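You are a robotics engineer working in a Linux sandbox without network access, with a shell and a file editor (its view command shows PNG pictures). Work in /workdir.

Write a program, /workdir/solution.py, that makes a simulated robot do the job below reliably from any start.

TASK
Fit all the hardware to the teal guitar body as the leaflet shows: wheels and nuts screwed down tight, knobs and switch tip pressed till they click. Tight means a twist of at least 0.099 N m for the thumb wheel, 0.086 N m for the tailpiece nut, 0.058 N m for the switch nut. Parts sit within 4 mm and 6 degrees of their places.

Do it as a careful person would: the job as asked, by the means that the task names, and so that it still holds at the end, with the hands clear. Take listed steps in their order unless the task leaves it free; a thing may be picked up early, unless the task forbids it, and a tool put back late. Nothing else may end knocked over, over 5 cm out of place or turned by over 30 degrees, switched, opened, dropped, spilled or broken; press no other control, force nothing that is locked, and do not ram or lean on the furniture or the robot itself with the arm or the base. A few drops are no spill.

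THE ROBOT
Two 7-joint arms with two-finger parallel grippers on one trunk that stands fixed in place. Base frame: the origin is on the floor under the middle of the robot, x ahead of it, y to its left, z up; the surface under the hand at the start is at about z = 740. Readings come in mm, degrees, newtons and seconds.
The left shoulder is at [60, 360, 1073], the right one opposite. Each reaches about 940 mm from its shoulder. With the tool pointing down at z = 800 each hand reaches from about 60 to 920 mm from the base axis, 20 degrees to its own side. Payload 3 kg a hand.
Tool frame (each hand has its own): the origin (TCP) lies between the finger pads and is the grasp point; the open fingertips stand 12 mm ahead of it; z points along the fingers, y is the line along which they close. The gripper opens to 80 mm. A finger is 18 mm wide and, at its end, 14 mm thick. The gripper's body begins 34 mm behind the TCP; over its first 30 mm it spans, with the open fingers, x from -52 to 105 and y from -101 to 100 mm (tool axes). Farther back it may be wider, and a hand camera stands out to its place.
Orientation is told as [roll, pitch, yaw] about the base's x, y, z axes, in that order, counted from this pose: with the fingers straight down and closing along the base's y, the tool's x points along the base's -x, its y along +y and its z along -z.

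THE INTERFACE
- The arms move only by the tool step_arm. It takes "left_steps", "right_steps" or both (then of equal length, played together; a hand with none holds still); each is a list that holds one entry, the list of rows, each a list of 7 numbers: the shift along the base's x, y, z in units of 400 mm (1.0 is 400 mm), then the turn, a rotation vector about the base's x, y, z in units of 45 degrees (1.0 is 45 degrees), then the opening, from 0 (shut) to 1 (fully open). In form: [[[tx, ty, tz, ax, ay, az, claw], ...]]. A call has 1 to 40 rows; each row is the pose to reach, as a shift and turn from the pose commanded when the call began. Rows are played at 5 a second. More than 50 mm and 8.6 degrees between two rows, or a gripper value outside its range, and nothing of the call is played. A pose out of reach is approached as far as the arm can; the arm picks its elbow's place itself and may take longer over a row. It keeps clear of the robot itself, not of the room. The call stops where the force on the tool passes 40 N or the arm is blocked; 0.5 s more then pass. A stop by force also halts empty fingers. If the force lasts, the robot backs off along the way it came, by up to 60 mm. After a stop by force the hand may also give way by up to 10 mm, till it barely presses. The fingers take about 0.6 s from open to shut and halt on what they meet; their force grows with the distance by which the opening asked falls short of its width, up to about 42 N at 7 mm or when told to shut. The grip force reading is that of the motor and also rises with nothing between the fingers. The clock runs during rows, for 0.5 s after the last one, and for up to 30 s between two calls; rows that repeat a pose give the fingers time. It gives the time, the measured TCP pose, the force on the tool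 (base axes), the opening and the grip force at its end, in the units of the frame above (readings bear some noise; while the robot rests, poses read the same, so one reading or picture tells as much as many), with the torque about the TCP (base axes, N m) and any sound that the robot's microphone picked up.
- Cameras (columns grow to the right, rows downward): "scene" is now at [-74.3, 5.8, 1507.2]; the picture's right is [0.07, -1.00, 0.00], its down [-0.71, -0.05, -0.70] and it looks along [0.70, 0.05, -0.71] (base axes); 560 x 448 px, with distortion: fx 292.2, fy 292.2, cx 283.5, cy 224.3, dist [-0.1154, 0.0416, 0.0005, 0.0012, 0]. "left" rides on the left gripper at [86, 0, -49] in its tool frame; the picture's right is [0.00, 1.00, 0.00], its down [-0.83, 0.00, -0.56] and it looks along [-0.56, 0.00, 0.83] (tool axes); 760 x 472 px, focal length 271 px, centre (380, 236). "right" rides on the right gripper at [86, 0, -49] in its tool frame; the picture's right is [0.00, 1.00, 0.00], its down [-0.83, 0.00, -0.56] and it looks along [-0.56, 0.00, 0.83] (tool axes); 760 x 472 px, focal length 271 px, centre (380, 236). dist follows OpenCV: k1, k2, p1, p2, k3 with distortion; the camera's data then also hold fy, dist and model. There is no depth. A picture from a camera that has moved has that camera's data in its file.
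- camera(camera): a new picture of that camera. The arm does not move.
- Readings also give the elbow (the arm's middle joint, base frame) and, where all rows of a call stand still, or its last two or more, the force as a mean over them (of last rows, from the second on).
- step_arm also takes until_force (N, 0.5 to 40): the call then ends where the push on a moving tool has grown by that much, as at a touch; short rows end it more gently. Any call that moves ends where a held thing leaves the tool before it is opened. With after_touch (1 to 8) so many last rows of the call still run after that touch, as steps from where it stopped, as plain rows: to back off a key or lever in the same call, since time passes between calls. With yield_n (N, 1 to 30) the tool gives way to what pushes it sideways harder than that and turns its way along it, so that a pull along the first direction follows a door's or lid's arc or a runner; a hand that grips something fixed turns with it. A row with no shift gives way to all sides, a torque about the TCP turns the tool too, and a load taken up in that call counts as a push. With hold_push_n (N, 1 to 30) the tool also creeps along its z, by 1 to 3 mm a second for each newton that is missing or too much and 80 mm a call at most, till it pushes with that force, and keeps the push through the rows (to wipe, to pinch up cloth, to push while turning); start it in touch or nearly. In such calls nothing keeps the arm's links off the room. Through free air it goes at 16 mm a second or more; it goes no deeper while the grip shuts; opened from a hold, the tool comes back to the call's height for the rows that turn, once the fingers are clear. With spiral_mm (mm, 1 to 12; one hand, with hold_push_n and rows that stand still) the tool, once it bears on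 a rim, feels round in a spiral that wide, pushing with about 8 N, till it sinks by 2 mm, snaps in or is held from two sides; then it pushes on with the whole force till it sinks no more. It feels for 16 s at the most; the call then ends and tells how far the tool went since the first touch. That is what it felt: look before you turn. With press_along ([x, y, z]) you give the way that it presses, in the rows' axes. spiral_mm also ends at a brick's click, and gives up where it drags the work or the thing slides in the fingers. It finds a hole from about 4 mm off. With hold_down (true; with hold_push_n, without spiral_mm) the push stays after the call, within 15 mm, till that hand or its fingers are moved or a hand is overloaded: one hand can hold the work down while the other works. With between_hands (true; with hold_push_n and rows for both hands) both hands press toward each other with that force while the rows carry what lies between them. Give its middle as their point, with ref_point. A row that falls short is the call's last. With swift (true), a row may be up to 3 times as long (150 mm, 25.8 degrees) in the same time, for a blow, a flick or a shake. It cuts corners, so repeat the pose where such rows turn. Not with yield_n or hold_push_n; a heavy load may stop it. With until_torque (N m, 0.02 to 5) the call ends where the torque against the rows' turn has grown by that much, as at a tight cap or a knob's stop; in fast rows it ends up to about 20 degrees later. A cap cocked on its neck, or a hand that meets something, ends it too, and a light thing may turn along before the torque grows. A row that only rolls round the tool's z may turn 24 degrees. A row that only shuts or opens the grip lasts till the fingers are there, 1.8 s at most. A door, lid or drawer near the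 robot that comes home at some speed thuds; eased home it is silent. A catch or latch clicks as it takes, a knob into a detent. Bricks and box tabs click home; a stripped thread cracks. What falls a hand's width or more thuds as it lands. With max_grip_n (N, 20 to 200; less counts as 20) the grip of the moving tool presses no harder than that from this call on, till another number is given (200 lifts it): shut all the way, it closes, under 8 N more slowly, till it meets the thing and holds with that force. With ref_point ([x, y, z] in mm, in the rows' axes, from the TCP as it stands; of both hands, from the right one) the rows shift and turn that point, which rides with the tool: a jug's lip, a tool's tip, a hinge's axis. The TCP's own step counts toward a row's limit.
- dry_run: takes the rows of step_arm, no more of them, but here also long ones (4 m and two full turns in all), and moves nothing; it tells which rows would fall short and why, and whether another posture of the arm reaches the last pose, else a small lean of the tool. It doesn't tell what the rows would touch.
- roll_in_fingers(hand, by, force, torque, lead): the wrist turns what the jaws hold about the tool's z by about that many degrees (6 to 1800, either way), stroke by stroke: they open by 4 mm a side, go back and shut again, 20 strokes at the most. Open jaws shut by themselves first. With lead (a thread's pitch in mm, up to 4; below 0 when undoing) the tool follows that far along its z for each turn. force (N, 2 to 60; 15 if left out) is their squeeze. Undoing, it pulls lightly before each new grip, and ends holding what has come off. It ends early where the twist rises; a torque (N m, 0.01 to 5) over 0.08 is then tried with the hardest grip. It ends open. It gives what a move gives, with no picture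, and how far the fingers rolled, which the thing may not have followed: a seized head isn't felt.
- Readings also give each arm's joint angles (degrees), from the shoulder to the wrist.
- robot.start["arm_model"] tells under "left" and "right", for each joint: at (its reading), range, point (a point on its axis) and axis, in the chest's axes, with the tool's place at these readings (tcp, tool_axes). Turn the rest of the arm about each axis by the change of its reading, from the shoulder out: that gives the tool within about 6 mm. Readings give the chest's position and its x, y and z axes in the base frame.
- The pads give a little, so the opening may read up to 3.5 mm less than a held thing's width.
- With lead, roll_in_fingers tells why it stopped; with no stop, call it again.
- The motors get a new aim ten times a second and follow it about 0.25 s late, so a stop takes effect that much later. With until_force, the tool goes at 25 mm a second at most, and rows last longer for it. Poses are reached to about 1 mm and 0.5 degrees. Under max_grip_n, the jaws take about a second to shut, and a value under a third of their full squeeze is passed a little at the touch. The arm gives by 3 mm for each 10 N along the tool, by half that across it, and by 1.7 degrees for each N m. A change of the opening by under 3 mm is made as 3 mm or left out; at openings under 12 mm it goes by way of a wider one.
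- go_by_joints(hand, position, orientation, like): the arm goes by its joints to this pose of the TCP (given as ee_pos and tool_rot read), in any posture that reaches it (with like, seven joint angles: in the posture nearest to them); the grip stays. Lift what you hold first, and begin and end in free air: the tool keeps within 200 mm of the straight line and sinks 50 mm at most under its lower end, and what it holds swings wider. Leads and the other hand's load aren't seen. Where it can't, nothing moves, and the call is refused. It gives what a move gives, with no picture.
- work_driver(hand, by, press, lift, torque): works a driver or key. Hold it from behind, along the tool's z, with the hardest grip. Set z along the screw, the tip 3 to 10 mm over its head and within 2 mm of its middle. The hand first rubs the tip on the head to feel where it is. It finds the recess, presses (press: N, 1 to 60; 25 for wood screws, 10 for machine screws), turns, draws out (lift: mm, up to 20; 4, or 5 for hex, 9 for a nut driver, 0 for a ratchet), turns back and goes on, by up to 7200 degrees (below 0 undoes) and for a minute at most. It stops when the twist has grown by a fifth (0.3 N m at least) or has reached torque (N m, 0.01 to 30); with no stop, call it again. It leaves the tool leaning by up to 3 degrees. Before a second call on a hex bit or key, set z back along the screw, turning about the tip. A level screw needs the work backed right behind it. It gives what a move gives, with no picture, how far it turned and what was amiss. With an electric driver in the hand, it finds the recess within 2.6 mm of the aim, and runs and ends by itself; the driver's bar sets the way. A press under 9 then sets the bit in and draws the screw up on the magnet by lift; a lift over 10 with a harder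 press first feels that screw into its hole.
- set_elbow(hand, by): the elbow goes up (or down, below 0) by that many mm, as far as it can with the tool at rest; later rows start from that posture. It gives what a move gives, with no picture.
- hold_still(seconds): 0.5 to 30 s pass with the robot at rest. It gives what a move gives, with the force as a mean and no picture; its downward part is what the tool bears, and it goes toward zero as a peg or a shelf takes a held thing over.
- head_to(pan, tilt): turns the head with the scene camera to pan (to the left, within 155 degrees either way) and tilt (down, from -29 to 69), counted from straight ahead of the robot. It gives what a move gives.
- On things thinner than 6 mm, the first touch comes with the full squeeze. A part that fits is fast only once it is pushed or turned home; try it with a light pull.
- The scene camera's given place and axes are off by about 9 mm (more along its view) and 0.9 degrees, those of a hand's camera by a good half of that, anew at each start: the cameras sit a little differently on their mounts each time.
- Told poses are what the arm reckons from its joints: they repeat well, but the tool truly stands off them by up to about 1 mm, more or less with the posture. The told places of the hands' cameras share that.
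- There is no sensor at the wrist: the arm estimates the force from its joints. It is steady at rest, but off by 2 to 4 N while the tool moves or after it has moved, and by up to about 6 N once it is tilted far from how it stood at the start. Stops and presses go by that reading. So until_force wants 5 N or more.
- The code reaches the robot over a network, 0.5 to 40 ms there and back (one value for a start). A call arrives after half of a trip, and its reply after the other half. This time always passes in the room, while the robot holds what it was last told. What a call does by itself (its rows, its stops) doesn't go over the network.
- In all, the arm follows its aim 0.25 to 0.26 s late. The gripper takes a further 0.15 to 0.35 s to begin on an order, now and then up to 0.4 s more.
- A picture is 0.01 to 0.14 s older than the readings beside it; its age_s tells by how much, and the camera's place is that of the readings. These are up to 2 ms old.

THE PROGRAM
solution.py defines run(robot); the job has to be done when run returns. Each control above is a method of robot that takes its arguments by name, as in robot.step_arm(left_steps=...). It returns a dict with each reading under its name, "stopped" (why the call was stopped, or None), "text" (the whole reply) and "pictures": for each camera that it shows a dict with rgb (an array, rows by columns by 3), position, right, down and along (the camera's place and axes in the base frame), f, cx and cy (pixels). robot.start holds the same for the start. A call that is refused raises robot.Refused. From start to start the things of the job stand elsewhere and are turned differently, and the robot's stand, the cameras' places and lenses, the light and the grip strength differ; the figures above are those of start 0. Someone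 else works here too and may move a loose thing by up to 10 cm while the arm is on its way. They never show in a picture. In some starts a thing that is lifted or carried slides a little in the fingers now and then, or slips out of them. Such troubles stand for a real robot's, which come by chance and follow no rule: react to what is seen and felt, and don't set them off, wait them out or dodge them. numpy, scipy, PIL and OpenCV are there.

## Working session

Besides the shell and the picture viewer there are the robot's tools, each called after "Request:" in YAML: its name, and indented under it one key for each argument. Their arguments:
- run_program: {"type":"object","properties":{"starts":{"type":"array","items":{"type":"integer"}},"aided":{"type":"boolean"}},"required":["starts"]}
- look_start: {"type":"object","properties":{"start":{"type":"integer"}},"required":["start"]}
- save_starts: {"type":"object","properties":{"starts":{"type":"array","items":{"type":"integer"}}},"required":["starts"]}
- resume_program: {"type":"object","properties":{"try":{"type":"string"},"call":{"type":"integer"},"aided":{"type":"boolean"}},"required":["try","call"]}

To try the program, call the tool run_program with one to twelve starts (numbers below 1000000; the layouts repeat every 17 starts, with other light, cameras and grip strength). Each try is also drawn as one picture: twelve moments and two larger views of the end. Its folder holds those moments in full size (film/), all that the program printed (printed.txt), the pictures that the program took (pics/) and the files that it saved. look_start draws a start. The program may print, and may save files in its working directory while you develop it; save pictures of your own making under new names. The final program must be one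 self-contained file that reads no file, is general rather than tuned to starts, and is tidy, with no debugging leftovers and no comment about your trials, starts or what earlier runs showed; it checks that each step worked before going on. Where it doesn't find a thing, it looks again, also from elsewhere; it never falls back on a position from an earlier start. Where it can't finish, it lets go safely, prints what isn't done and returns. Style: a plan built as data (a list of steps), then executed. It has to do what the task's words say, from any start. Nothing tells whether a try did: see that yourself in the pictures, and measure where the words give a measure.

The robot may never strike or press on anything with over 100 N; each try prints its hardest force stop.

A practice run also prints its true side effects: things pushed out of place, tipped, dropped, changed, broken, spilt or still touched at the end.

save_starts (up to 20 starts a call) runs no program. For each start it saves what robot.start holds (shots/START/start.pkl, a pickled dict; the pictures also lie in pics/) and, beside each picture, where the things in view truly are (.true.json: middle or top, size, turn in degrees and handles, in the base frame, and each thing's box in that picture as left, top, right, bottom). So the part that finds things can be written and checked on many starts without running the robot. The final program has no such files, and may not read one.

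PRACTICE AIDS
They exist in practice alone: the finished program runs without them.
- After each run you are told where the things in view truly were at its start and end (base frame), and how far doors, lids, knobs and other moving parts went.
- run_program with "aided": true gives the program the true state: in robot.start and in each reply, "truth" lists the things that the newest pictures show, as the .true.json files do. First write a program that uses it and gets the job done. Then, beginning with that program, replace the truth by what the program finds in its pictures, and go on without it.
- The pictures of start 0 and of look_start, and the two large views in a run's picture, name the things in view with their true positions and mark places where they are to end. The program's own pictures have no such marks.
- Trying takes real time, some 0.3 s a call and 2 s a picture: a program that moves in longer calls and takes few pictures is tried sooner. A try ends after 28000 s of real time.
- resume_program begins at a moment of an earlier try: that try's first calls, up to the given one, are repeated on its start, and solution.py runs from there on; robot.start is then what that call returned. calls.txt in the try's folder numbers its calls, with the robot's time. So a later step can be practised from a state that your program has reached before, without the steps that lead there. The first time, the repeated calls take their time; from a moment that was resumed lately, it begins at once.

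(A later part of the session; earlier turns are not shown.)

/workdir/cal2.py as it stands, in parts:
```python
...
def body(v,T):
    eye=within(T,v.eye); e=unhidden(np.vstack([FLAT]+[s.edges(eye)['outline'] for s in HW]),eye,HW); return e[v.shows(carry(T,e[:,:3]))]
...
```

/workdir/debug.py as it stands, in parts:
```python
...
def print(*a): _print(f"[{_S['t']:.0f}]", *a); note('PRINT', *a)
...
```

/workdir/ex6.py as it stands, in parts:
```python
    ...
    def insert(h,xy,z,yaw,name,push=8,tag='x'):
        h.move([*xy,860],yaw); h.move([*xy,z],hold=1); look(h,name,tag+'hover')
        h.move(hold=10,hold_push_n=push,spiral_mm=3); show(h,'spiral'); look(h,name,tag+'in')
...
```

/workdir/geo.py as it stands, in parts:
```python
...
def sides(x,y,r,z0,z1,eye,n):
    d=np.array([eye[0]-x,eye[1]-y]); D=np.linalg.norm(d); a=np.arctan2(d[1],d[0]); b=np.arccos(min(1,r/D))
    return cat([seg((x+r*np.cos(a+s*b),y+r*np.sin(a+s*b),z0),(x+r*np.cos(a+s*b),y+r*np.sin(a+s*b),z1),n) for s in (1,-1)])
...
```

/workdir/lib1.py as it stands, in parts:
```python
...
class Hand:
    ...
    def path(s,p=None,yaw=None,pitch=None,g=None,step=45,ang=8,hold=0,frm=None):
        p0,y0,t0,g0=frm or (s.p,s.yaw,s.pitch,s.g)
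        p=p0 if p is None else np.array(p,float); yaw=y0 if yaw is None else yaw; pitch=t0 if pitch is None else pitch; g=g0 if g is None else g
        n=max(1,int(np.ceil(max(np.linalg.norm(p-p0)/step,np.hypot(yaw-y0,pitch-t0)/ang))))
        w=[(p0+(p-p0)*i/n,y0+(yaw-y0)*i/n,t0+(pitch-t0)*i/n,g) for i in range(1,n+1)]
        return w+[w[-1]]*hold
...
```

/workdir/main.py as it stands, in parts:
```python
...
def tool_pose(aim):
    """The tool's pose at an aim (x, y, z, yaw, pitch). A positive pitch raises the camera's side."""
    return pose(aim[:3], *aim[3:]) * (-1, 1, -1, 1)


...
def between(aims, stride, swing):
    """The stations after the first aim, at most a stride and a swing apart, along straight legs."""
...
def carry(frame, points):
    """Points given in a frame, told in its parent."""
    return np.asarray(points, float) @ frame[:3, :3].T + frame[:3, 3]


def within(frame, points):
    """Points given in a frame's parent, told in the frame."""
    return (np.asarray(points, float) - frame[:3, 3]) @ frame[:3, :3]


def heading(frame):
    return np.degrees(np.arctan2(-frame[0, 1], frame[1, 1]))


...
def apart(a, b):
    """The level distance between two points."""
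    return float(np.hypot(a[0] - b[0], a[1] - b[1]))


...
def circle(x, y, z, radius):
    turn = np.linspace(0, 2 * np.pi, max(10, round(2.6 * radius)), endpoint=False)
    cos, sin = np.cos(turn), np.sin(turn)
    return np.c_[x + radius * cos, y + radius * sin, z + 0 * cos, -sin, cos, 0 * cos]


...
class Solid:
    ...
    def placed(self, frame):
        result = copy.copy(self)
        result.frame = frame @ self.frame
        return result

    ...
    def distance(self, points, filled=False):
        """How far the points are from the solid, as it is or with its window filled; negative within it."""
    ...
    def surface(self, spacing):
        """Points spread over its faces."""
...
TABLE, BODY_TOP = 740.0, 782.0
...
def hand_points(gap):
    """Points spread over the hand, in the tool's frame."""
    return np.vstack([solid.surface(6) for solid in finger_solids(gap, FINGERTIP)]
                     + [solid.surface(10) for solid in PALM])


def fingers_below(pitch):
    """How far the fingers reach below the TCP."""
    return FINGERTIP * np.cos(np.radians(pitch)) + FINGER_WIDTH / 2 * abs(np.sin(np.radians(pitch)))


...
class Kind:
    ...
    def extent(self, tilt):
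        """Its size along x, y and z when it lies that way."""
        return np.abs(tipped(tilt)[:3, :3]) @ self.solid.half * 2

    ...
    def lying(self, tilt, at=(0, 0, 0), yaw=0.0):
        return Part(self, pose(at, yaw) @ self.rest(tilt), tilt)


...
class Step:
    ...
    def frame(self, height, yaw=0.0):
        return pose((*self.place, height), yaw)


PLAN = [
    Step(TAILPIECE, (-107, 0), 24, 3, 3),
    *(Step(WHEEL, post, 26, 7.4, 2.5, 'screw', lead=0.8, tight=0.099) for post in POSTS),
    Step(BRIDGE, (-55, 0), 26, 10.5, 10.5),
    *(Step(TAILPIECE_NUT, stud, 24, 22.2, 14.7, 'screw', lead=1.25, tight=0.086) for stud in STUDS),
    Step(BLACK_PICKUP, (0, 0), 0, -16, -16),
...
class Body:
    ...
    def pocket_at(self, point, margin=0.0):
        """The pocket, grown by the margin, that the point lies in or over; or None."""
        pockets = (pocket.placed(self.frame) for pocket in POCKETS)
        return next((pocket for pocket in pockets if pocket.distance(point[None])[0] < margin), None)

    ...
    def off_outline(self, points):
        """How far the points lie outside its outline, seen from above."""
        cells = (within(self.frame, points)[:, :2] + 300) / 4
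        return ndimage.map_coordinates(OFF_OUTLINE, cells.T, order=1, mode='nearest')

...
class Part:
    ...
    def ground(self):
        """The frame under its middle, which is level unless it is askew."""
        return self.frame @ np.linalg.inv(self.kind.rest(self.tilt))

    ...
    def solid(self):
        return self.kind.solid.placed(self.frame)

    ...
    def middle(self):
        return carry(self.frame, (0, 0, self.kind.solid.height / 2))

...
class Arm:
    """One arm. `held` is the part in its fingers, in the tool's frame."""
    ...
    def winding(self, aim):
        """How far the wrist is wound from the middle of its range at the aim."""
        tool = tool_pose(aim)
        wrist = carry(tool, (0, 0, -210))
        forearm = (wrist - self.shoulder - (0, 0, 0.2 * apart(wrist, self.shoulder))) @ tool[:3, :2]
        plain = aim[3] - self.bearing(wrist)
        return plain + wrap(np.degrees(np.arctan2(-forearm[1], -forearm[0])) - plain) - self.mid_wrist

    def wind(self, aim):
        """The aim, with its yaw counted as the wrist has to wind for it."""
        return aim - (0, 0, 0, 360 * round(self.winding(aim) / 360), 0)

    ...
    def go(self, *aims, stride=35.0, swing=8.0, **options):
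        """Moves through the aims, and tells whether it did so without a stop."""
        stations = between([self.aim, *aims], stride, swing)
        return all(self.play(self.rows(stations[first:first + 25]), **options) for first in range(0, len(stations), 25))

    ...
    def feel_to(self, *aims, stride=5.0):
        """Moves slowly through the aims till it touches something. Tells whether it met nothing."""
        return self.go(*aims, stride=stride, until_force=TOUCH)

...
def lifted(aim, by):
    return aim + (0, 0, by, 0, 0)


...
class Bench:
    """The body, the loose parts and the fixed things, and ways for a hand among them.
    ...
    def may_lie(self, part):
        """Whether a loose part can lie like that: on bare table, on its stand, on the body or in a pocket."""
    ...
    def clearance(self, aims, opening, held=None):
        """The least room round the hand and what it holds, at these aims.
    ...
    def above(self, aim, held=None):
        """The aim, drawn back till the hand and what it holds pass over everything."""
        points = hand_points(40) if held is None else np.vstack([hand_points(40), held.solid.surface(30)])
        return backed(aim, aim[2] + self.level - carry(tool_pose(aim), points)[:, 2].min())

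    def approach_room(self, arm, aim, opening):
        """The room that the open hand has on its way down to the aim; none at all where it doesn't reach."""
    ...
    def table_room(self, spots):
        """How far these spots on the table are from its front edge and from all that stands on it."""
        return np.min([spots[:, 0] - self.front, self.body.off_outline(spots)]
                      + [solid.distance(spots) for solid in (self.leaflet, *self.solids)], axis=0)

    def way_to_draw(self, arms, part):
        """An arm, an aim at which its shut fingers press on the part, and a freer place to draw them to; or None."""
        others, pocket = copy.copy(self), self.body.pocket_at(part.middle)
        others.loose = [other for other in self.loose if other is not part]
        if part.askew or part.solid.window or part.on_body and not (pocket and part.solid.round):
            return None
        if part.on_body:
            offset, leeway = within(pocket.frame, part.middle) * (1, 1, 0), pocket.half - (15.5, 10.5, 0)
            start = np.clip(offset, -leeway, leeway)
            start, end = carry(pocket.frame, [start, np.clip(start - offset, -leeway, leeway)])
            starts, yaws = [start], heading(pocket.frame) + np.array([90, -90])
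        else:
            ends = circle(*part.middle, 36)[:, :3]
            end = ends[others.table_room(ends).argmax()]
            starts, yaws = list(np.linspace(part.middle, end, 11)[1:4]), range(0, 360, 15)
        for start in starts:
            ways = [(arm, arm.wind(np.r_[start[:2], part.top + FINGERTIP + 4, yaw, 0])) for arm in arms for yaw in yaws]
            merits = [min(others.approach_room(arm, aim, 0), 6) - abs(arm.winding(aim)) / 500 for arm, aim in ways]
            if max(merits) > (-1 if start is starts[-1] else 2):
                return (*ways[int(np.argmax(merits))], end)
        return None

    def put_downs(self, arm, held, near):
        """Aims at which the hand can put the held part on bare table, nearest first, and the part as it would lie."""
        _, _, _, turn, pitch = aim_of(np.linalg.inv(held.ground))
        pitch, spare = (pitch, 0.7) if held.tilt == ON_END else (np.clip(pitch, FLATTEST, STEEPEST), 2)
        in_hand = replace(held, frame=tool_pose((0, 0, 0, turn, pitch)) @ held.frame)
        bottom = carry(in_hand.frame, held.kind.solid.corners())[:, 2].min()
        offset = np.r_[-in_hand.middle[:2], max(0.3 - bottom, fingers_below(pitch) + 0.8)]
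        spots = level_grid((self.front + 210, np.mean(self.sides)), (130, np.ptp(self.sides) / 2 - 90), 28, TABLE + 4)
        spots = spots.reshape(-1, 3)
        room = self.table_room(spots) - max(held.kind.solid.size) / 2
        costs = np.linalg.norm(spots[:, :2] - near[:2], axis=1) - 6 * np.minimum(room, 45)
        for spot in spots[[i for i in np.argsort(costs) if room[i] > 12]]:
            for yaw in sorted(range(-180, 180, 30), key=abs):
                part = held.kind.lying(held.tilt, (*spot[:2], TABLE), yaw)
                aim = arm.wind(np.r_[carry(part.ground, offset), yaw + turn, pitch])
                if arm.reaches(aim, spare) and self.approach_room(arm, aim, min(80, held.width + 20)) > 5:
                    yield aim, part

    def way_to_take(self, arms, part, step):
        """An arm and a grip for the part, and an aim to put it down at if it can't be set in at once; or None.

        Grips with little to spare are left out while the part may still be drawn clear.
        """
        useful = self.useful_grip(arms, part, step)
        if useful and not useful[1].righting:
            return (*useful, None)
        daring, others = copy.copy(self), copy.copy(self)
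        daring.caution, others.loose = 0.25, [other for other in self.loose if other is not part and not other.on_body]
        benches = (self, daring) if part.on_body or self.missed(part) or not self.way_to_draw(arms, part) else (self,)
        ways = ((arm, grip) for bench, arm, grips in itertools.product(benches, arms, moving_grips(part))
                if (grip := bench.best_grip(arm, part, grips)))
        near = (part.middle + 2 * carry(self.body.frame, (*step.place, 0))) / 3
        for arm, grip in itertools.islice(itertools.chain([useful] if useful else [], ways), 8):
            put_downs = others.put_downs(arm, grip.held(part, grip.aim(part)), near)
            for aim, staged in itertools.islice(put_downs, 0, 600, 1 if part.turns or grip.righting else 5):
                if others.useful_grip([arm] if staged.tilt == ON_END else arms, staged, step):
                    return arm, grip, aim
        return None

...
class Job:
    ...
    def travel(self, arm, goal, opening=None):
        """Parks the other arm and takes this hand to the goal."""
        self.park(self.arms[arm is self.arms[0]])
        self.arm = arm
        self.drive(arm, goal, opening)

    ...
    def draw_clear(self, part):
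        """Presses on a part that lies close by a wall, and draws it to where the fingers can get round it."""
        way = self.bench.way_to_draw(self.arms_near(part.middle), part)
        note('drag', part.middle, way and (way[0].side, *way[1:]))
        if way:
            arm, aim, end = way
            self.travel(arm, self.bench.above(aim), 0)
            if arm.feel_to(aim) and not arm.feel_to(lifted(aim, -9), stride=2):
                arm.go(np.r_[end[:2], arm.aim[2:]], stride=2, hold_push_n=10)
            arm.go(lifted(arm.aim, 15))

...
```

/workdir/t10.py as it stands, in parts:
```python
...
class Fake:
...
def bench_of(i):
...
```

```bash
cd /workdir; cat t10.py; cat par.sh; cat t45.py; cat ed.py; cat build.sh; cat debug.py; sed -n 268,274p src/70_job.py
```

```text
# offline planning test on the 16 layouts
from off import *
import main,sys
main.note=lambda *a:None
class Fake:
    Refused=ValueError
    def __init__(s,i): s.start=vlib.start(i)
    def dry_run(s,**k): return {'text':''}
ROOM=pickle.load(open('room.pkl','rb')) if os.path.exists('room.pkl') else {}
def bench_of(i):
    B=Bench(); B.body=Body(M[i,'R'][1]); Vs=survey(i)
    f=f'v/room{i}.pkl'
    if not os.path.exists(f):
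        fr=find_table_front(Vs[:2],B.body); L,sh=find_leaflet(Vs[:2]+survey(i,('C0R','C0L')),fr+600,B.body); print('leaf',sh)
        B.furnish(fr,L,420)
        P=likeliest(list(find_parts(survey(i,('AR','BR')),[SWITCH_NUT,SWITCH_TIP],(fr+295,B.body.frame[1,3]-290),(295,290),TABLE,B.may_lie,B.body.bulk)))
        pickle.dump((fr,L,[(p.kind.name,p.frame,p.score) for p in P]),open(f,'wb'))
    fr,L,P=pickle.load(open(f,'rb')); y=B.body.frame[1,3]; B.furnish(fr,[find_table_side(survey(i,n),fr,y,s) for s,n in ((-1,('AR','BR')),(1,('AL','BL')))],L,420)
    T=[p for p in true_parts(i) if p.kind not in (SWITCH_NUT,SWITCH_TIP)]
    for p in T:
        if p.kind is SWITCH_RING: p.frame[2,3]+=18
    for k in (SWITCH_NUT,SWITCH_TIP):
        c=[Part(k,f,k.tilt) for n,f,s in P if n==k.name and not any(overlap(Part(k,f,k.tilt),t) for t in T)]
        T+=c[:1]
    B.note_parts(T); return B
if __name__=='__main__':
  for i in map(int,sys.argv[1:]):
    t0=time.time(); B=bench_of(i); R=Fake(i); arms=[Arm(R,'left'),Arm(R,'right')]; out=[]
    for st in PLAN:
        c=[p for p in B.loose if p.kind is st.kind]
        if not c: out.append('none:'+st.kind.name); continue
        p=c[0]; A=sorted(arms,key=lambda a:apart(a.shoulder,p.middle)); t1=time.time()
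        w=B.way_to_take(A,p,st)
        if w is None: out.append(f'FAIL {st.kind.name} {p.middle[:2]}')
        else:
            a,g,pd=w
            if pd is not None or (g.pitch and not st.kind.tilt) or a is not A[0] or g.room<7: out.append(f'{st.kind.name}{p.middle[:2].round()} {a.side[0]} t{g.turn} p{g.pitch} s{g.skew} a{g.along} r{g.room} {None if pd is None else pd.round()} {time.time()-t1:.0f}s')
            a.aim=a.rest.copy(); a.held=None
            try:
                top=B.above(a.wind(g.aim(p))); B.route(a,top,g.opening(p)); a.held=g.held(p,g.aim(p)); a.aim=B.above(lifted(a.wind(g.aim(p)),12),a.held)
                if pd is None: y=B.seat_yaw(a,st,a.held,0); B.route(a,B.seat_aim(a,st,a.held,y,42),20)
                else: B.route(a,B.above(lifted(pd,12),a.held),20)
            except Trouble as e: out.append(f'ROUTE {st.kind.name}')
        if st.finish=='screw':
            n=[len(B.upright_aims(a,st,st.seat+14.6,st.kind.solid.size[0]+8)) for a in arms]
            if max(n)<25: out.append(f'turn {st.kind.name} {n}')
        B.loose.remove(p); B.body.parts[st]=st.kind.solid.placed(st.frame(st.seat))
    print(i,round(time.time()-t0),' | '.join(out),flush=True)
export OMP_NUM_THREADS=1 OPENBLAS_NUM_THREADS=1; (python $1 0 1 2 3 4 5 6 7 > /tmp/a.txt 2>&1 & python $1 8 9 10 11 12 13 15 16 > /tmp/b.txt 2>&1; wait); cat /tmp/a.txt /tmp/b.txt
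from t27 import *
v=W('027_start29',17); i=45%17
J=job(v,i); B=J.bench; B.body=Body(pose((660,81.6,782),-89))
for st in PLAN[:5]: B.body.parts[st]=st.kind.solid.placed(st.frame(st.seat))
R=t10.Fake(i); arms=[Arm(R,'right'),Arm(R,'left')]
for k,t,at in ((TAILPIECE_NUT,0,(177.6,-60)),(TAILPIECE_NUT,0,(170,-58)),(WHEEL,0,(63,115)),(WHEEL,0,(63,-114.5)),(SWITCH_TIP,90,(63,-110)),(SWITCH_TIP,90,(166,-58)),(BLACK_PICKUP,0,(-208,0)),(SWITCH_RING,0,(-87,-170)),(BRIDGE,0,(-196,0)),(CREAM_KNOB,90,(187,55))):
    p=k.lying(t,(*carry(B.body.frame,(*at,0))[:2],740),-89); B.loose=[p]; t0=time.time()
    w=None; d=B.way_to_draw(arms,p)
    print(k.name,at,w and (w[0].side,w[1].pitch,w[1].along,w[1].skew),d and (d[0].side,within(B.body.frame,d[1][:3]),d[1][3],within(B.body.frame,d[2]),B.approach_room(d[0],d[1],0)),f'{time.time()-t0:.0f}s')
def sub(path, old, new, count=1):
    path='/workdir/src/'+[f for f in __import__('os').listdir('/workdir/src') if f.startswith(path)][0]
    s=open(path).read(); assert old in s, (path, old); open(path,'w').write(s.replace(old,new,count))
def between(path, a, b, new):
    path='/workdir/src/'+[f for f in __import__('os').listdir('/workdir/src') if f.startswith(path)][0]
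    s=open(path).read(); i=s.index(a); j=s.index(b,i) if b else len(s); open(path,'w').write(s[:i]+new+s[j:])
#!/bin/bash
cd /workdir; cat src/*.py > main.py; cat main.py debug.py > solution.py


# ---- development only ----
import json as _json, time as _time
np.set_printoptions(precision=1, suppress=True, linewidth=250)
SUBSETS = {}
_PLAN = list(PLAN)
_S = {'t0': _time.time(), 't': 0.0, 'n': 0, 'log': None}
def note(*a):
    if _S['log'] is None: _S['log'] = open('log.txt', 'w')
    _S['log'].write(f"[{_S['t']:.0f} #{_S['n']} r{_time.time() - _S['t0']:.0f}] " + ' '.join(f'{x:.2f}' if isinstance(x, float) else str(x) for x in a) + '\n'); _S['log'].flush()
class _Robot:
    def __init__(s, r): s.r = r; s.start = r.start; s.Refused = r.Refused
    def __getattr__(s, name):
        def call(**kw):
            out = getattr(s.r, name)(**kw); _S['n'] += 1; _S['t'] = out.get('t', _S['t'])
            extra = [l for l in out['text'].split('\n') if l.startswith(('heard', 'stopped')) or ('short' in l and name != 'dry_run') or 'first touch' in l]
            if extra: note('   >', name, ' / '.join(extra)[:170])
            for side in ('left', 'right'): _S[side] = out.get(side + '_joint angles', _S.get(side, 0))
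            if out.get('truth'): _S['truth'] = out['truth']
            return out
        return call
_look = Arm.look
def _look2(self):
    import pickle
    v = _look(self); k = _S['k'] = _S.get('k', 0) + 1; job = _S['job']; b = job.bench.body
    cv2.imwrite(f'v{k:03d}.png', np.asarray(v.picture['rgb'])[..., ::-1])
    pickle.dump(dict(pic={a: x for a, x in v.picture.items() if a != 'rgb'}, aim=self.aim, gap=self.gap, mount=self.mount, side=self.side, truth=_S.get('truth'),
                     held=self.held and (self.held.kind.name, self.held.frame), body=b and b.frame, done=[_PLAN.index(st) for st in _PLAN if st not in job.to_do]), open(f'v{k:03d}.pkl', 'wb'))
    note('look', k, self.side, self.aim, np.round(_S.get(self.side, 0)).astype(int))
    return v
Arm.look = _look2
_init = Job.__init__
def _init2(self, robot): _init(self, robot); _S['job'] = self; self.to_do = list(_PLAN)
Job.__init__ = _init2
_print = print
def print(*a): _print(f"[{_S['t']:.0f}]", *a); note('PRINT', *a)
_run = run
def run(robot):
    import os, re
    global TRIES
    t0 = _time.time(); note('cwd', os.getcwd())
    m = re.search(r'start(\d+)', os.getcwd())
    if m and int(m[1]) in SUBSETS: PLAN[:] = [PLAN[i] for i in SUBSETS[int(m[1])]]; TRIES = 2
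    try: _run(_Robot(robot))
    except Exception:
        import traceback; print(traceback.format_exc()[-900:])
    note('real', _time.time() - t0)
RESUME = None
def _table(job): return [*KINDS, *_PLAN, job.robot, *job.arms]
def _save(job):
    import pickle
    class P(pickle.Pickler):
        def persistent_id(s, o): return next((i for i, t in enumerate(_table(job)) if t is o), None)
    b = job.bench
    def flat(parts): return [(p.kind, p.frame, p.tilt, p.score) for p in parts]
    def solids(S): return [(s.size, s.frame) for s in S]
    with open(f"state{_S['n']:04d}.pkl", 'wb') as f:
        P(f).dump(dict(frame=b.body.frame, front=b.front, sides=b.sides, upset=job.upset, fixtures=solids(b.fixtures), leaflet=solids([b.leaflet]), stands=solids(b.stand), loose=flat(b.loose),
                       mounts=[a.mount for a in job.arms], to_do=job.to_do, arm=job.arm, done=list(b.body.parts)))
def _load(job):
    import pickle
    class U(pickle.Unpickler):
        def persistent_load(s, i): return _table(job)[i]
    d = U(open(RESUME, 'rb')).load(); b = job.bench
    b.body = Body(d['frame']); b.front = d["front"]; b.sides = d["sides"]; job.upset = d["upset"]; b.fixtures = [Solid(*s) for s in d['fixtures']]; b.leaflet = Solid(*d['leaflet'][0]); b.stand = [Solid(*s) for s in d['stands']]
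    b.loose = [Part(*p) for p in d['loose']]; job.to_do = d['to_do']; job.arm = d['arm']; PLAN[:] = d['to_do']
    for a, m in zip(job.arms, d['mounts']): a.mount = m
    for st in d['done']: b.body.parts[st] = st.kind.solid.placed(st.frame(st.seat))
_survey, _carry = Job.survey, Job.carry_out
Job.survey = lambda self: _load(self) if RESUME else _survey(self)
def _carry2(self, step): _save(self); _carry(self, step)
Job.carry_out = _carry2
FLIPS = {}
class _Flipped(Exception): pass
def _flip(job, step, tilt):
    """Test harness: lays a part on its side / upside down by regrasps, then forgets that."""
    b = job.bench; part = job.find(step.kind, iter(())); job.upset.add(step.kind); b.exchange(part, part.reversed); at = [part.middle]
    def find(kind, searches=None):
        part = min((p for p in b.loose if p.kind is kind), key=lambda p: apart(p.middle, at[0]))
        if part.tilt == 180 - tilt: raise _Flipped
        return part
    def put_down(arm, aim): at[0] = aim[:3]; Job.put_down(job, arm, aim)
    def as_known(part):
        return part.reversed if any(k.kind is part.kind and apart(k.middle, part.middle) < 22 and k.frame[:3, 2] @ part.frame[:3, 2] < -0.5 for k in b.loose) else part
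    job.find, job.put_down, job.which_way_up, b.as_known = find, put_down, lambda p: p, as_known
    try: job.pick_up(step)
    except _Flipped: pass
    del job.find, job.put_down, job.which_way_up, b.as_known
    b.loose = [p for p in b.loose if apart(p.middle, at[0]) > 30]; note('FLIPPED', step.kind.name, tilt); job.look_round(at[0])
def _carry3(self, step):
    import os, re
    global TRIES
    tilt = FLIPS.get((int(re.search(r'start(\d+)', os.getcwd())[1]), _PLAN.index(step))) if FLIPS else None
    if tilt: TRIES = 4; _flip(self, step, tilt)
    _carry2(self, step)
Job.carry_out = _carry3

DROPS = {}
_play = Arm.play
def _play2(self, rows, **o):
    """Test harness: lets go of the part in mid-carry, as a slip would."""
    if self.held and _S.get('drop') and _S.get('carrying') and len(rows) > 3:
        n = max(1, int(_S.pop('drop') * (len(rows) - 1)))
        st = [[*map(float, r), 0.0] for r in rows[:n]] + [[*map(float, r), min(1, (self.gap + 10) / 80)] for r in (list(rows) + [rows[-1]] * 4)[n:n + 4]]
        self.read(self.robot.step_arm(**{f'{self.side}_steps': [st]})); note('DROPPED', self.held.kind.name, self.aim); rows = np.zeros((4, 6))
    return _play(self, rows, **o)
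Arm.play = _play2
_set_in = Job.set_in
def _set_in2(self, arm, step):
    _S['carrying'] = True
    try: _set_in(self, arm, step)
    finally: _S['carrying'] = False
Job.set_in = _set_in2
def _carry4(self, step):
    import os, re
    global TRIES
    k, i = int(re.search(r'start(\d+)', os.getcwd())[1]), _PLAN.index(step)
    if i not in DROPS.get(k, ()): return _carry3(self, step)
    _S['drop'] = np.random.default_rng(100 * k + i).uniform(0.3, 1); TRIES = 6
    try: _carry3(self, step)
    except Trouble as e: print('FAILED', e); self.let_go()
    TRIES = 8
Job.carry_out = _carry4

CASES = {}
class _Skip(Exception): pass
def _stage(job, arm, case, rng):
    b = job.bench; held = arm.held
    if case[0] == 'roll':
        aim = next(b.put_downs(arm, held, arm.aim))[0]; aim = np.r_[aim[:2], TABLE + 100, aim[3], 0]; job.travel(arm, aim)
        ax = arm.tool[:3, 0] * case[1] / 45; rows = [np.r_[0, 0, 0, ax * k / 10] for k in range(1, 11)]
        arm.robot.step_arm(**arm.steps(rows)); arm.opening = 50
        arm.robot.step_arm(**arm.steps(np.zeros((6, 6)))); arm.read(arm.robot.step_arm(**arm.steps([-r for r in rows])))
    elif case[0] == 'at':
        at = carry(b.body.frame, case[1:]); aim = arm.aim.copy(); aim[:3] += at - carry(arm.tool, held.frame[:3, 3]); aim = arm.wind(aim)
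        job.travel(arm, b.above(aim, held)); arm.feel_to(aim); arm.open(arm.gap + 6); job.withdraw(arm)
    else:
        at = carry(b.body.frame, (rng.uniform(-170, 170), rng.uniform(-135, 105), 0)); way = carry(pose(yaw=rng.uniform(0, 360)), (1, 0, 0))
        aim = arm.wind(b.above(np.r_[at - 60 * way, arm.aim[3:]], held)); job.travel(arm, aim); v = rng.uniform(5, 30)
        st = [[*map(float, way * v * k / 400), 0., 0., 0., 0. if k < 2 else min(1, (arm.gap + 10) / 80)] for k in range(1, 6)]
        arm.read(arm.robot.step_arm(**{f'{arm.side}_steps': [st]})); arm.opening = arm.gap; arm.stay(3)
    arm.held = None; note('STAGED', held.kind.name, case, arm.aim)
_run0 = run
def run(robot):
    import os, re
    global TRIES
    k = int(re.search(r'start(\d+)', os.getcwd())[1])
    if k not in CASES: return _run0(robot)
    rng, plan = np.random.default_rng(k + SEED), CASES[k]; TRIES = 7
    for st in _PLAN:
        if st.finish == 'screw': object.__setattr__(st, 'finish', 'rest'); object.__setattr__(st, 'seat', st.start)
    for f in ('start', 'seat'): object.__setattr__(_PLAN[3], f, 15.4 if 1 in dict(plan) else 2.5)
    PLAN[:] = [_PLAN[i] for i, _ in plan]; todo = {_PLAN[i]: list(c) for i, c in plan}
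    def set_in(self, arm, step):
        if not todo[step] or _time.time() - _S['t0'] > 3000: return _set_in(self, arm, step)
        _stage(self, arm, todo[step].pop(0), rng); _S['tries'] = 0; _S['mishap'] = arm.aim[:3]; raise _Skip
    recover = Job.recover
    def recover2(self, step, mishap):
        _S['tries'] = _S.get('tries', 0) + 1
        if _S['tries'] > 4 or _time.time() - _S['t0'] > 3900: raise KeyboardInterrupt
        done = recover(self, step, mishap)
        note('TRUTH', [(t['name'], np.round(t['centre']).tolist(), within(self.bench.body.frame, t['centre']).round().tolist(), t['tilt']) for t in _S.get('truth') or [] if t['name'].endswith(step.kind.name)])
        return done
    def carry_out(self, step):
        pick = Job.pick_up
        while True:
            if _S.get('mishap') is not None:
                def first(s, m=_S.pop('mishap')):
                    del self.pick_up
                    if self.recover(s, m): print('fell into place'); todo[s].clear(); raise _Skip
                    return self.pick_up(s)
                self.pick_up = first
            try: return _carry2(self, step)
            except _Skip:
                if _S.get('mishap') is None: return
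                print('staged', step.kind.name)
            except (Trouble, KeyboardInterrupt) as e: print('FAILED', e); self.let_go(); _S['tries'] = 0; return
    Job.set_in, Job.recover, Job.carry_out = set_in, recover2, carry_out
    _run0(robot)
SEED = 0
R = ('rnd',)
        self.track_body(view, [step.kind.solid.placed(step.frame(height)) for height in heights])
        screens = body.bulk + [solid.placed(body.frame) for solid in body.parts.values()]
        fits = [refine(Part(step.kind, body.frame @ step.frame(height)), [view], screens, (4, 3, 2, 1.5),
                       (0.7, 0.7, 1.5, 0.01, 0.7, 0.7)) for height in heights]
        match, fit = max(((shape_match(fit, view, screens)[0], fit) for fit in fits), key=lambda pair: pair[0])
        match += 0.4 * (step.kind.colour == 'orange') * (colour_match(fit, view) - 0.5)
        x, y, height = within(body.frame, fit.frame[:3, 3])
```

```bash
cd /workdir
cat > t60.py <<'E'
# Monte-Carlo: a part is moved by 4..10 cm; is there a way?
from t10 import *
import sys
rng=np.random.default_rng(int(sys.argv[1])+int(os.environ.get('SEED',0)))
N=int(os.environ.get('N',6)); WHICH=os.environ.get('K')
cnt=[0]; ug=Bench.useful_grip
def ug2(s,*a): cnt[0]+=1; return ug(s,*a)
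Bench.useful_grip=ug2
for i in map(int,sys.argv[1:]):
    B0=bench_of(i); R=Fake(i); arms=[Arm(R,'left'),Arm(R,'right')]; out=[]; ok=0
    for n in range(N):
        B=bench_of(i) if 0 else copy.copy(B0); B.body=copy.deepcopy(B0.body); B.loose=list(B0.loose)
        k=int(WHICH) if WHICH else rng.choice([0,0,0,1,3,4,6,7,8,11,12,13,15])
        for st in PLAN[:k]:
            c=[p for p in B.loose if p.kind is st.kind]
            if c: B.loose.remove(c[0])
            B.body.parts[st]=st.kind.solid.placed(st.frame(st.seat))
        st=PLAN[k]; c=[p for p in B.loose if p.kind is st.kind]
        if not c: continue
        p=c[0]; B.loose.remove(p)
        for _ in range(100):
            a=rng.uniform(0,2*np.pi); r=rng.uniform(45,100)
            q=p.kind.lying(p.tilt,(p.middle[0]+r*np.cos(a),p.middle[1]+r*np.sin(a),TABLE),heading(p.ground)+rng.uniform(-25,25))
            pts=q.solid.surface(6)
            real=B.fixtures+B.stand+[x.solid for x in B.loose]
            if min(s.distance(pts).min() for s in real)>3 and B.body.off_outline(pts).min()>5 and pts[:,0].min()>B.front and B.sides[0]<q.middle[1]<B.sides[1]: break
        B.loose.append(q); A=sorted(arms,key=lambda a:apart(a.shoulder,q.middle)); t1=time.time(); cnt[0]=0
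        w=B.way_to_take(A,q,st); d=None if w else B.way_to_draw(A,q)
        L=within(B.leaflet.frame,q.middle)
        if w and cnt[0]<30: ok+=1
        else: out.append(f"\n   {'slow' if w else 'draw' if d else 'FAIL'} ({i},{k},{q.middle[0]:.0f},{q.middle[1]:.0f},{heading(q.ground):.0f}) {st.kind.name} depth {q.middle[0]-B.front:.0f} leaf {L[:2].round()} lie {B.may_lie(q)} n{cnt[0]} {time.time()-t1:.0f}s")
    print(i,'ok',ok,''.join(out),flush=True)
E
time N=8 timeout 500 ./par.sh t60.py
```

```text
0 ok 8 
1 ok 8 
2 ok 7 
   FAIL (2,3,770,144,-31) bridge depth 518 leaf [ 23. 261.] lie True n1 7s
3 ok 8 
4 ok 7 
   FAIL (4,0,754,70,88) tailpiece depth 451 leaf [-38. 231.] lie True n1 8s
5 ok 8 
6 ok 8 
7 ok 8 
8 ok 6 
   FAIL (8,4,695,-364,-81) tailpiece nut depth 442 leaf [ -25. -211.] lie False n1 13s
   FAIL (8,7,802,321,104) gold pickup depth 549 leaf [ 87. 473.] lie True n1 11s
9 ok 8 
10 ok 8 
11 ok 8 
12 ok 8 
13 ok 8 
15 ok 8 
16 ok 7 
   FAIL (16,3,795,83,147) bridge depth 493 leaf [ 13. 242.] lie True n1 6s
real	0m48.104s
user	1m21.044s
sys	0m0.689s
```

```bash
cd /workdir; cat src/47_room.py; sed -n 1,184p src/40_find.py | grep -n "def \|class " ; ls runs | tail -15; grep -h "inspect tailpiece" runs/02[6-9]_start*/log.txt runs/030_start*/log.txt | head -0; cat runs/030_start55/printed.txt | head -20
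```

```text
def find_table_front(views, body):
    """The x of the table's front edge: the last long, straight edge before the body. None if unseen."""
    grid = level_grid((body.frame[0, 3] - 270, body.frame[1, 3]), (150, 560), 1.5, TABLE)
    beside = np.abs(grid[0, :, 1] - body.frame[1, 3]) > 230
    along_y = np.max([edge_responses(view, grid)[4] for view in views], axis=0)[:, beside].mean(1)
    rows = np.flatnonzero(along_y > 0.7)
    return grid[rows[-1], 0, 0] - 2 if len(rows) else None


def find_table_side(views, front, middle, sign):
    """The y at which the table ends on that side of the middle, or at which it leaves the arms' reach."""
    grid = level_grid((front + 260, middle + sign * 480), (240, 100), 1.5, TABLE)[:, ::sign]
    along_x = np.max([edge_responses(view, grid)[0] for view in views], axis=0).mean(0)
    return grid[0, np.append(np.flatnonzero(along_x > 0.85), -1)[0], 1]


def find_leaflet(views, wall, body):
    """The frame of the leaflet that leans before the wall, and the share of its edges found."""
    places = level_grid((wall - 210, body.frame[1, 3]), (70, 280), 4, TABLE).reshape(-1, 1, 3)
    edges, trials = LEAFLET_EDGES[::3], []
    for yaw in range(-8, 9, 2):
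        turned, score = moved(pose(yaw=yaw), edges), 0
        for view in views:
            pixels = view.project(places + turned[:, :3])
            u, v = np.moveaxis(view.project(places + turned[:, :3] + turned[:, 3:]) - pixels, 2, 0)
            uu, uv, vv = np.moveaxis(view.sample(pixels, view.structure), 2, 0)
            along = np.abs(uu * u * u + 2 * uv * u * v + vv * v * v) / (u * u + v * v + 1e-9)
            response = np.clip((np.sqrt(np.abs(uu + vv - along)) - 1.3 * np.sqrt(along)) / EDGE_STRENGTH * 2, 0, 1)
            score = score + np.where(view.frames(places + turned[:, :3]), response, 0.2).mean(1)
        trials.append((score.max(), yaw, places[score.argmax(), 0]))
    _, yaw, place = max(trials, key=lambda trial: trial[0])
    guess = pose(place, yaw)

    def sightings(x):
        for view in views:
            edges = LEAFLET_EDGES[view.shows(carry(shifted(guess, x), LEAFLET_EDGES[:, :3]))]
            yield view, edges, lambda x: shifted(guess, x)
    x = fit_edges(sightings, (5, 5, 0.5, 2), (4, 3, 2, 2))
    support = np.concatenate([view.support(moved(place(x), edges)) for view, edges, place in sightings(x)])
    return shifted(guess, x), support.sum() / max(len(support), 150)


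6:def level_grid(centre, half, cell, z):
11:def edge_responses(view, grid):
25:def match_level(view, edges, centre, half, z, yaws, cell):
42:def shifted(frame, x):
49:def spot_teal(view):
58:class Body:
61:    def __init__(self, frame):
65:    def solids(self):
70:    def bulk(self):
73:    def pocket_at(self, point, margin=0.0):
78:    def room(self, points):
86:    def relief(self):
98:    def off_outline(self, points):
103:    def bare(self, view):
113:    def edges(self, view, frame):
124:    def track(self, view, guess):
138:    def search(self, view, centre, half, yaws):
145:def pad_sightings(views, mount):
147:        def on_tool(x, view=view):
153:def mount_from_pads(views):
170:def calibrate(views, body, mount):
172:    def sightings(x):
175:            def on_body(x, view=view):
029_start44
029_start45
029_start46
030_start47
030_start48
030_start49
030_start50
030_start51
030_start52
030_start53
030_start54
030_start55
030_start56
030_start57
030_start58
[244] tailpiece: no tailpiece is in sight; looking again
[456] tailpiece: no tailpiece is in sight; looking again
[642] tailpiece: no tailpiece is in sight; looking again
[838] tailpiece: no tailpiece is in sight; looking again
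[1079] tailpiece: no tailpiece is in sight; looking again
[1079] FAILED 
[1236] staged tailpiece nut
[1318] staged tailpiece nut
[1395] staged tailpiece nut
[1738] tailpiece nut: the tailpiece nut is not seated; looking again
[2001] tailpiece nut: the tailpiece nut is not seated; looking again
[2374] tailpiece nut: the tailpiece nut is not seated; looking again
[2374] FAILED 
[2378] Not done: tailpiece, tailpiece nut, black pickup, gold pickup, pickup ring, pickup ring, switch ring, switch nut, switch tip, cream knob, cream knob, black knob, black knob
```

```bash
cd /workdir; ls runs/030_start55 | grep -v "^v[0-9]" | head -30; ls runs/030_start55/pics | head -8; head -c 1500 runs/030_start55/calls.txt; echo; sed -n 200,206p runs/030_start55/calls.txt | cut -c1-300; cat runs/030_start55/pics/$(ls runs/030_start55/pics | grep json | sed -n 5p) | head -c 900; df -h /workdir | tail -1
```

```text
calls.txt
film
film.png
log.txt
pics
printed.txt
solution.py
state0052.pkl
state0801.pkl
state0824.pkl
state0846.pkl
state0893.pkl
state0907.pkl
state0957.pkl
state1005.pkl
state1174.pkl
000_left.json
000_left.png
000_right.json
000_right.png
000_scene.json
000_scene.png
007_scene.json
007_scene.png
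1 0.1 s dry_run
2 4.2 s step_arm
3 4.2 s dry_run
4 7.3 s step_arm
5 8.4 s head_to
6 8.4 s camera
7 8.5 s dry_run
8 13.2 s step_arm
9 14.7 s step_arm
10 14.7 s camera
11 14.8 s dry_run
12 17.8 s step_arm
13 18.5 s step_arm
14 18.6 s camera
15 19.3 s dry_run
16 23.4 s step_arm
17 23.4 s dry_run
18 28.3 s step_arm
19 29.1 s step_arm
20 29.1 s camera
21 29.2 s dry_run
22 32.9 s step_arm
23 33.6 s step_arm
24 33.7 s camera
25 34.4 s dry_run
26 37.3 s step_arm
27 38.1 s step_arm
28 38.1 s camera
29 38.2 s dry_run
30 40.1 s step_arm
31 40.8 s step_arm
32 40.9 s camera
33 41.0 s dry_run
34 43.1 s step_arm
35 43.1 s dry_run
36 46.3 s step_arm
37 47.0 s step_arm
38 47.0 s camera
39 47.1 s dry_run
40 49.0 s step_arm
41 49.8 s step_arm
42 49.8 s camera
43 53.3 s dry_run
44 54.8 s step_arm
45 55.6 s step_arm
46 55.6 s camera
47 69.0 s dry_run
48 71.9 s step_arm
49 71.9 s dry_run
50 74.9 s step_arm
51 75.6 s step_arm
52 75.7 s camera
53 87.5 s dry_run
54 91.2 s step_arm
55 91.2 s dry_run
56 95.4 s step_arm
57 97.7 s step_arm
58 98.5 s step_arm
59 98.5 s camera
60 99.9 s step_arm
61 99.9 s dry_run
62 101.6 s step_arm
63 102.3 s step_arm
64 102.4 s camera
65 102.4 s dry_run
66 103.3 s step_arm
67 104.1 s step_arm
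68 104.1 s camera
69 109.9 s dry_run
70 110.9 s step_arm
71 111.6 s step_arm
72 111.7 s camera
73 111.7 s dry_run
74 112.8 s step_arm
75 113.5 s step_arm
76 113.6 s camera
77 119.7 s dry_run
78 120.6 s step_arm
79 121.4 s step_arm
80 121.4 s camera
81 121.5 s dry_run
82 122.4 s step
200 271.5 s step_arm
201 272.9 s step_arm
202 273.0 s camera
203 273.1 s dry_run
204 275.0 s step_arm
205 276.5 s step_arm
206 276.5 s camera
{"position": [408.0, -0.1, 971.2], "right": [0.0003, 1.0, -0.0016], "down": [0.8269, 0.0007, 0.5623], "along": [0.5623, -0.0015, -0.8269], "f": 270.6, "cx": 380.0, "cy": 236.0, "age_s": 0.04}/dev/vda        252G  7.9G   74G  10% /
```

```bash
cd /workdir; cat > /tmp/e.py <<'E'
import sys; sys.path.insert(0,'/workdir'); from ed import *
between('60','    def way_to_draw(','    def put_downs(','''    def way_to_draw(self, arms, part):
        """An arm, an aim at which its shut fingers press on the part, and a shift to a freer place; or None."""
        others, pocket = copy.copy(self), self.body.pocket_at(part.middle)
        others.loose = [other for other in self.loose if other is not part]
        if part.askew or part.solid.window or part.on_body and not (pocket and part.solid.round):
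            return None
        if part.on_body:
            offset, leeway = within(pocket.frame, part.middle) * (1, 1, 0), pocket.half - (15.5, 10.5, 0)
            start = np.clip(offset, -leeway, leeway)
            start, end = carry(pocket.frame, [start, np.clip(start - offset, -leeway, leeway)])
            starts, shift, yaws, pitches = [start], end - start, heading(pocket.frame) + np.array([90, -90]), (0,)
        else:
            shifts = circle(0, 0, 0, 36)[:, :3]
            shift, yaws, pitches = shifts[others.table_room(part.middle + shifts).argmax()], range(0, 360, 15), (0, 25, 50)
            ends = [(0, side * (part.kind.extent(part.tilt)[1] / 2 - 6), 0) for side in (1, -1) if part.turns]
            starts = [*np.linspace(part.middle, part.middle + shift, 11)[1:4], *(carry(part.ground, end) for end in ends)]

        def merit(way):
            arm, aim = way
            room = others.approach_room(arm, aim, 0)
            return -np.inf if room < -1 else min(room, 3) - (aim[4] + 3 * apart(aim, part.middle)) / 50 - abs(arm.winding(aim)) / 500
        best = max(((arm, arm.wind(np.r_[start[:2], part.top + fingers_below(pitch) + 4, yaw, pitch]))
                    for arm, start, yaw, pitch in itertools.product(arms, starts, yaws, pitches)), key=merit)
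        return (*best, shift) if np.isfinite(merit(best)) else None

''')
sub('70','''            arm, aim, end = way
            self.travel(arm, self.bench.above(aim), 0)
            if arm.feel_to(aim) and not arm.feel_to(lifted(aim, -9), stride=2):
                arm.go(np.r_[end[:2], arm.aim[2:]], stride=2, hold_push_n=10)
''','''            arm, aim, shift = way
            self.travel(arm, self.bench.above(aim), 0)
            if arm.feel_to(aim) and not arm.feel_to(lifted(aim, -9), stride=2):
                arm.go(arm.aim + np.r_[shift, 0, 0], stride=2, hold_push_n=10, press_along=[0, 0, -1])
''')
sub('60','''            for aim, staged in itertools.islice(put_downs, 0, 600, 1 if part.turns or grip.righting else 5):
''','''            for aim, staged in itertools.islice(itertools.islice(put_downs, 0, None, 1 if part.turns or grip.righting else 5), 40):
''')
E
python3 /tmp/e.py; ./build.sh
cat > t61.py <<'E'
from t10 import *
for i,k,x,y,h in [(2,3,770,144,-31),(4,0,754,70,88),(8,4,695,-364,-81),(8,7,802,321,104),(16,3,795,83,147),(55%17,0,808,97,111)]:
    B=bench_of(i); R=Fake(i); arms=[Arm(R,'left'),Arm(R,'right')]; st=PLAN[k]
    p=[p for p in B.loose if p.kind is st.kind][0]; B.loose.remove(p); q=p.kind.lying(p.tilt,(x,y,TABLE),h)
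    for n in range(4):
        B.loose.append(q); t0=time.time(); w=B.way_to_take(arms,q,st); d=None if w else B.way_to_draw(arms,q); B.loose.remove(q)
        print(i,st.kind.name,q.middle,B.front,w and (w[0].side,w[1]),d and (d[0].side,d[1],d[2],B.approach_room(d[0],d[1],0)),f'{time.time()-t0:.0f}s')
        if not d: break
        q=p.kind.lying(p.tilt,q.ground[:3,3]+d[2],h)
E
python3 t61.py; python3 t45.py
```

```text
2 bridge [770.   144.   744.75] 252.44578299073646 None None 8s
4 tailpiece [754.   70.  745.9] 302.36504028345433 None ('right', array([754.36,  80.79, 770.54, 150.  ,  50.  ]), array([ 1.2 , 35.98,  0.  ]), np.float64(3.9009866920136176)) 5s
4 tailpiece [755.2  105.98 745.9 ] 302.36504028345433 ('left', Grip(turn=90, pitch=20, skew=-20, along=30, room=7, righting=0, wall=0, rise=0.0)) None 2s
8 tailpiece nut [ 695.   -364.    745.35] 252.5009423790707 None None 14s
8 gold pickup [802. 321. 755.] 252.5009423790707 None None 12s
16 bridge [795.    83.   744.75] 302.2245236496293 None None 7s
4 tailpiece [808.   97.  745.9] 302.36504028345433 None None 5s
tailpiece nut (177.6, -60) None ('left', array([184.75, -60.85, -15.1 ]), np.float64(-90.0), array([ 105.82, -665.55, -782.  ]), np.float64(4.000000000000046)) 2s
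tailpiece nut (170, -58) None ('left', array([180.73, -59.27, -12.44]), np.float64(-105.0), array([ 105.82, -665.55, -782.  ]), np.float64(4.116232656807165)) 1s
thumb wheel (63, 115) None None 0s
thumb wheel (63, -114.5) None ('left', array([  62.87, -121.7 ,  -17.8 ]), np.float64(0.0), array([  69.44, -697.32, -782.  ]), np.float64(3.7385528416560216)) 2s
switch tip (63, -110) None ('left', array([  62.81, -120.8 ,  -13.8 ]), np.float64(0.0), array([  69.44, -697.32, -782.  ]), np.float64(4.146550674213023)) 2s
switch tip (166, -58) None ('left', array([176.73, -59.27, -11.14]), np.float64(-105.0), array([ 105.82, -665.55, -782.  ]), np.float64(0.5847091991345146)) 1s
black pickup (-208, 0) None ('left', array([-211.6 ,   -0.06,    4.2 ]), np.float64(-45.0), array([  34.07, -661.9 , -782.  ]), np.float64(4.0)) 2s
switch ring (-87, -170) None ('left', array([ -83.42, -170.42,  -23.8 ]), np.float64(-15.0), array([ 105.82, -665.55, -782.  ]), np.float64(4.0)) 2s
bridge (-196, 0) None ('left', array([-203.2 ,   -0.11,  -16.3 ]), np.float64(-90.0), array([  34.07, -661.9 , -782.  ]), np.float64(4.0)) 1s
cream knob (187, 55) None ('right', array([190.54,  54.34,  -1.3 ]), np.float64(90.0), array([ 105.46, -667.93, -782.  ]), np.float64(3.295367999397286)) 1s
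```

```bash
cd /workdir; cat > t62.py <<'E'
from t10 import *
for i,k,x,y,h in [(2,3,770,144,-31),(8,7,802,321,104),(16,3,795,83,147),(55%17,0,808,97,111)]:
    B=bench_of(i); R=Fake(i); arms=[Arm(R,'left'),Arm(R,'right')]; st=PLAN[k]
    p=[p for p in B.loose if p.kind is st.kind][0]; B.loose.remove(p); q=p.kind.lying(p.tilt,(x,y,TABLE),h)
    print(i,q.kind.name,q.middle,B.front,B.leaflet.frame[:3,3],heading(B.leaflet.frame))
    e=min(carry(q.ground,[(0,s*(q.kind.extent(0)[1]/2-6),0) for s in (1,-1)]),key=lambda e:e[0])
    for pitch in (0,25,38,50,60,-20,-30,-40):
        r=[]
        for arm in arms:
            for yaw in range(0,360,10):
                aim=arm.wind(np.r_[e[:2],q.top+fingers_below(pitch)+4,yaw,pitch])
                pts=carry(tool_pose(aim),hand_points(0))
                r.append((round(B.clearance([aim],0),1),round(B.approach_room(arm,aim,0),1),arm.side,yaw,[int(s.distance(pts).min()) for s in B.fixtures]))
        print('  ',pitch,max(r),max(r,key=lambda x:x[1]))
E
python3 t62.py
```

```text
2 bridge [770.   144.   744.75] 252.44578299073646 [ 735.78 -115.9   739.64] -2.4863779571452755
   0 (np.float64(-9.0), np.float64(-9.0), 'left', 350, [43, -9, -7, -7]) (np.float64(-9.0), np.float64(-9.0), 'left', 0, [45, -9, -7, -5])
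   25 (np.float64(-17.9), -inf, 'right', 150, [28, -17, -7, 4]) (np.float64(-19.0), np.float64(-19.0), 'left', 180, [24, -18, -7, -7])
   38 (np.float64(-8.7), -inf, 'right', 140, [36, -8, -7, 18]) (np.float64(-12.6), np.float64(-12.6), 'left', 180, [48, -12, -7, -7])
   50 (np.float64(-6.1), -inf, 'right', 130, [29, 0, -6, 39]) (np.float64(-7.6), np.float64(-7.6), 'left', 160, [66, 5, -7, 3])
   60 (np.float64(-3.1), -inf, 'right', 120, [20, -1, -3, 63]) (np.float64(-20.0), np.float64(-20.0), 'left', 90, [-3, -20, 3, 80])
   -20 (np.float64(-7.9), np.float64(-7.9), 'left', 330, [39, -6, -7, 2]) (np.float64(-7.9), np.float64(-7.9), 'left', 330, [39, -6, -7, 2])
   -30 (np.float64(-7.8), np.float64(-7.8), 'left', 330, [46, 2, -7, 5]) (np.float64(-7.8), np.float64(-7.8), 'left', 320, [31, -6, -7, 15])
   -40 (np.float64(-7.6), -inf, 'right', 320, [37, 0, -7, 19]) (np.float64(-20.4), np.float64(-20.4), 'left', 260, [-17, -20, 14, 79])
8 gold pickup [802. 321. 755.] 252.5009423790707 [ 718.46 -152.72  738.65] 0.45355981804769185
   0 (np.float64(-18.6), np.float64(-18.6), 'left', 350, [18, -18, 158, 232]) (np.float64(-18.6), np.float64(-18.6), 'left', 0, [21, -18, 156, 235])
   25 (np.float64(-20.3), np.float64(-20.3), 'left', 240, [-16, -20, 116, 194]) (np.float64(-20.3), np.float64(-20.3), 'left', 180, [0, -20, 153, 235])
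   38 (np.float64(-8.1), np.float64(-8.1), 'left', 200, [22, -8, 123, 206]) (np.float64(-8.1), np.float64(-8.1), 'left', 180, [23, -8, 152, 235])
   50 (np.float64(-1.6), np.float64(-1.6), 'left', 180, [44, -1, 153, 235]) (np.float64(-1.6), np.float64(-1.6), 'left', 180, [44, -1, 153, 235])
   60 (np.float64(4.2), -inf, 'right', 180, [58, 4, 153, 235]) (np.float64(-20.1), np.float64(-20.1), 'left', 110, [-14, -20, 238, 317])
   -20 (np.float64(-15.3), np.float64(-15.3), 'left', 0, [39, -15, 153, 235]) (np.float64(-15.3), np.float64(-15.3), 'left', 0, [39, -15, 153, 235])
   -30 (np.float64(-7.0), np.float64(-7.0), 'left', 0, [50, -7, 153, 235]) (np.float64(-7.0), np.float64(-7.0), 'left', 0, [50, -7, 153, 235])
   -40 (np.float64(1.4), -inf, 'right', 0, [58, 1, 153, 235]) (np.float64(-20.1), np.float64(-20.1), 'left', 60, [-11, -20, 73, 146])
16 bridge [795.    83.   744.75] 302.2245236496293 [ 782.03 -158.96  739.  ] -0.04383601689752975
   0 (np.float64(-18.0), np.float64(-18.0), 'left', 320, [41, -18, -7, -10]) (np.float64(-18.0), np.float64(-18.0), 'left', 40, [41, -18, -7, -13])
   25 (np.float64(-7.3), -inf, 'right', 140, [55, 0, -7, 5]) (np.float64(-7.9), np.float64(-7.9), 'right', 150, [54, -6, -7, -7])
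   38 (np.float64(-7.6), -inf, 'right', 120, [38, -4, -7, 29]) (np.float64(-7.9), np.float64(-7.9), 'right', 150, [74, 13, -7, 0])
   50 (np.float64(-7.8), np.float64(-7.8), 'right', 150, [85, 31, -7, 5]) (np.float64(-7.8), np.float64(-7.8), 'left', 110, [33, -5, -7, 46])
   60 (np.float64(-7.9), -inf, 'right', 150, [91, 47, -7, 8]) (np.float64(-20.0), np.float64(-20.0), 'left', 80, [3, -20, -6, 61])
   -20 (np.float64(-7.9), np.float64(-7.9), 'left', 320, [52, 1, -7, 2]) (np.float64(-7.9), np.float64(-7.9), 'left', 320, [52, 1, -7, 2])
   -30 (np.float64(-7.4), np.float64(-7.4), 'left', 310, [45, 0, -7, 22]) (np.float64(-7.4), np.float64(-7.4), 'left', 310, [45, 0, -7, 22])
   -40 (np.float64(-6.9), -inf, 'right', 300, [39, -2, -6, 44]) (np.float64(-7.8), np.float64(-7.8), 'right', 330, [78, 35, -7, 0])
4 tailpiece [808.   97.  745.9] 302.36504028345433 [ 786.04 -161.47  739.22] -1.2781403004013572
   0 (np.float64(-7.8), np.float64(-7.8), 'left', 340, [73, 12, -7, 8]) (np.float64(-7.8), np.float64(-7.8), 'left', 10, [77, 16, -7, 7])
   25 (np.float64(-4.0), -inf, 'right', 130, [51, 0, -3, 48]) (np.float64(-7.2), np.float64(-7.2), 'left', 180, [59, -1, -7, 9])
   38 (np.float64(-2.3), -inf, 'right', 140, [70, 25, -2, 44]) (np.float64(-7.3), np.float64(-7.3), 'left', 160, [81, 20, -7, 17])
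   50 (np.float64(0.8), -inf, 'right', 140, [77, 35, 0, 51]) (np.float64(-2.3), np.float64(-2.7), 'left', 110, [41, -2, -2, 79])
   60 (np.float64(12.8), -inf, 'right', 120, [54, 20, 12, 91]) (np.float64(-18.9), np.float64(-18.9), 'left', 80, [12, -18, 15, 94])
   -20 (np.float64(-6.8), np.float64(-6.8), 'left', 310, [49, -2, -6, 47]) (np.float64(-6.8), np.float64(-6.8), 'left', 310, [49, -2, -6, 47])
   -30 (np.float64(-1.1), np.float64(-1.1), 'left', 310, [53, 5, -1, 55]) (np.float64(-1.1), np.float64(-1.1), 'left', 310, [53, 5, -1, 55])
   -40 (np.float64(4.6), -inf, 'right', 310, [58, 14, 4, 62]) (np.float64(-14.7), np.float64(-14.7), 'left', 280, [33, -14, 14, 94])
```

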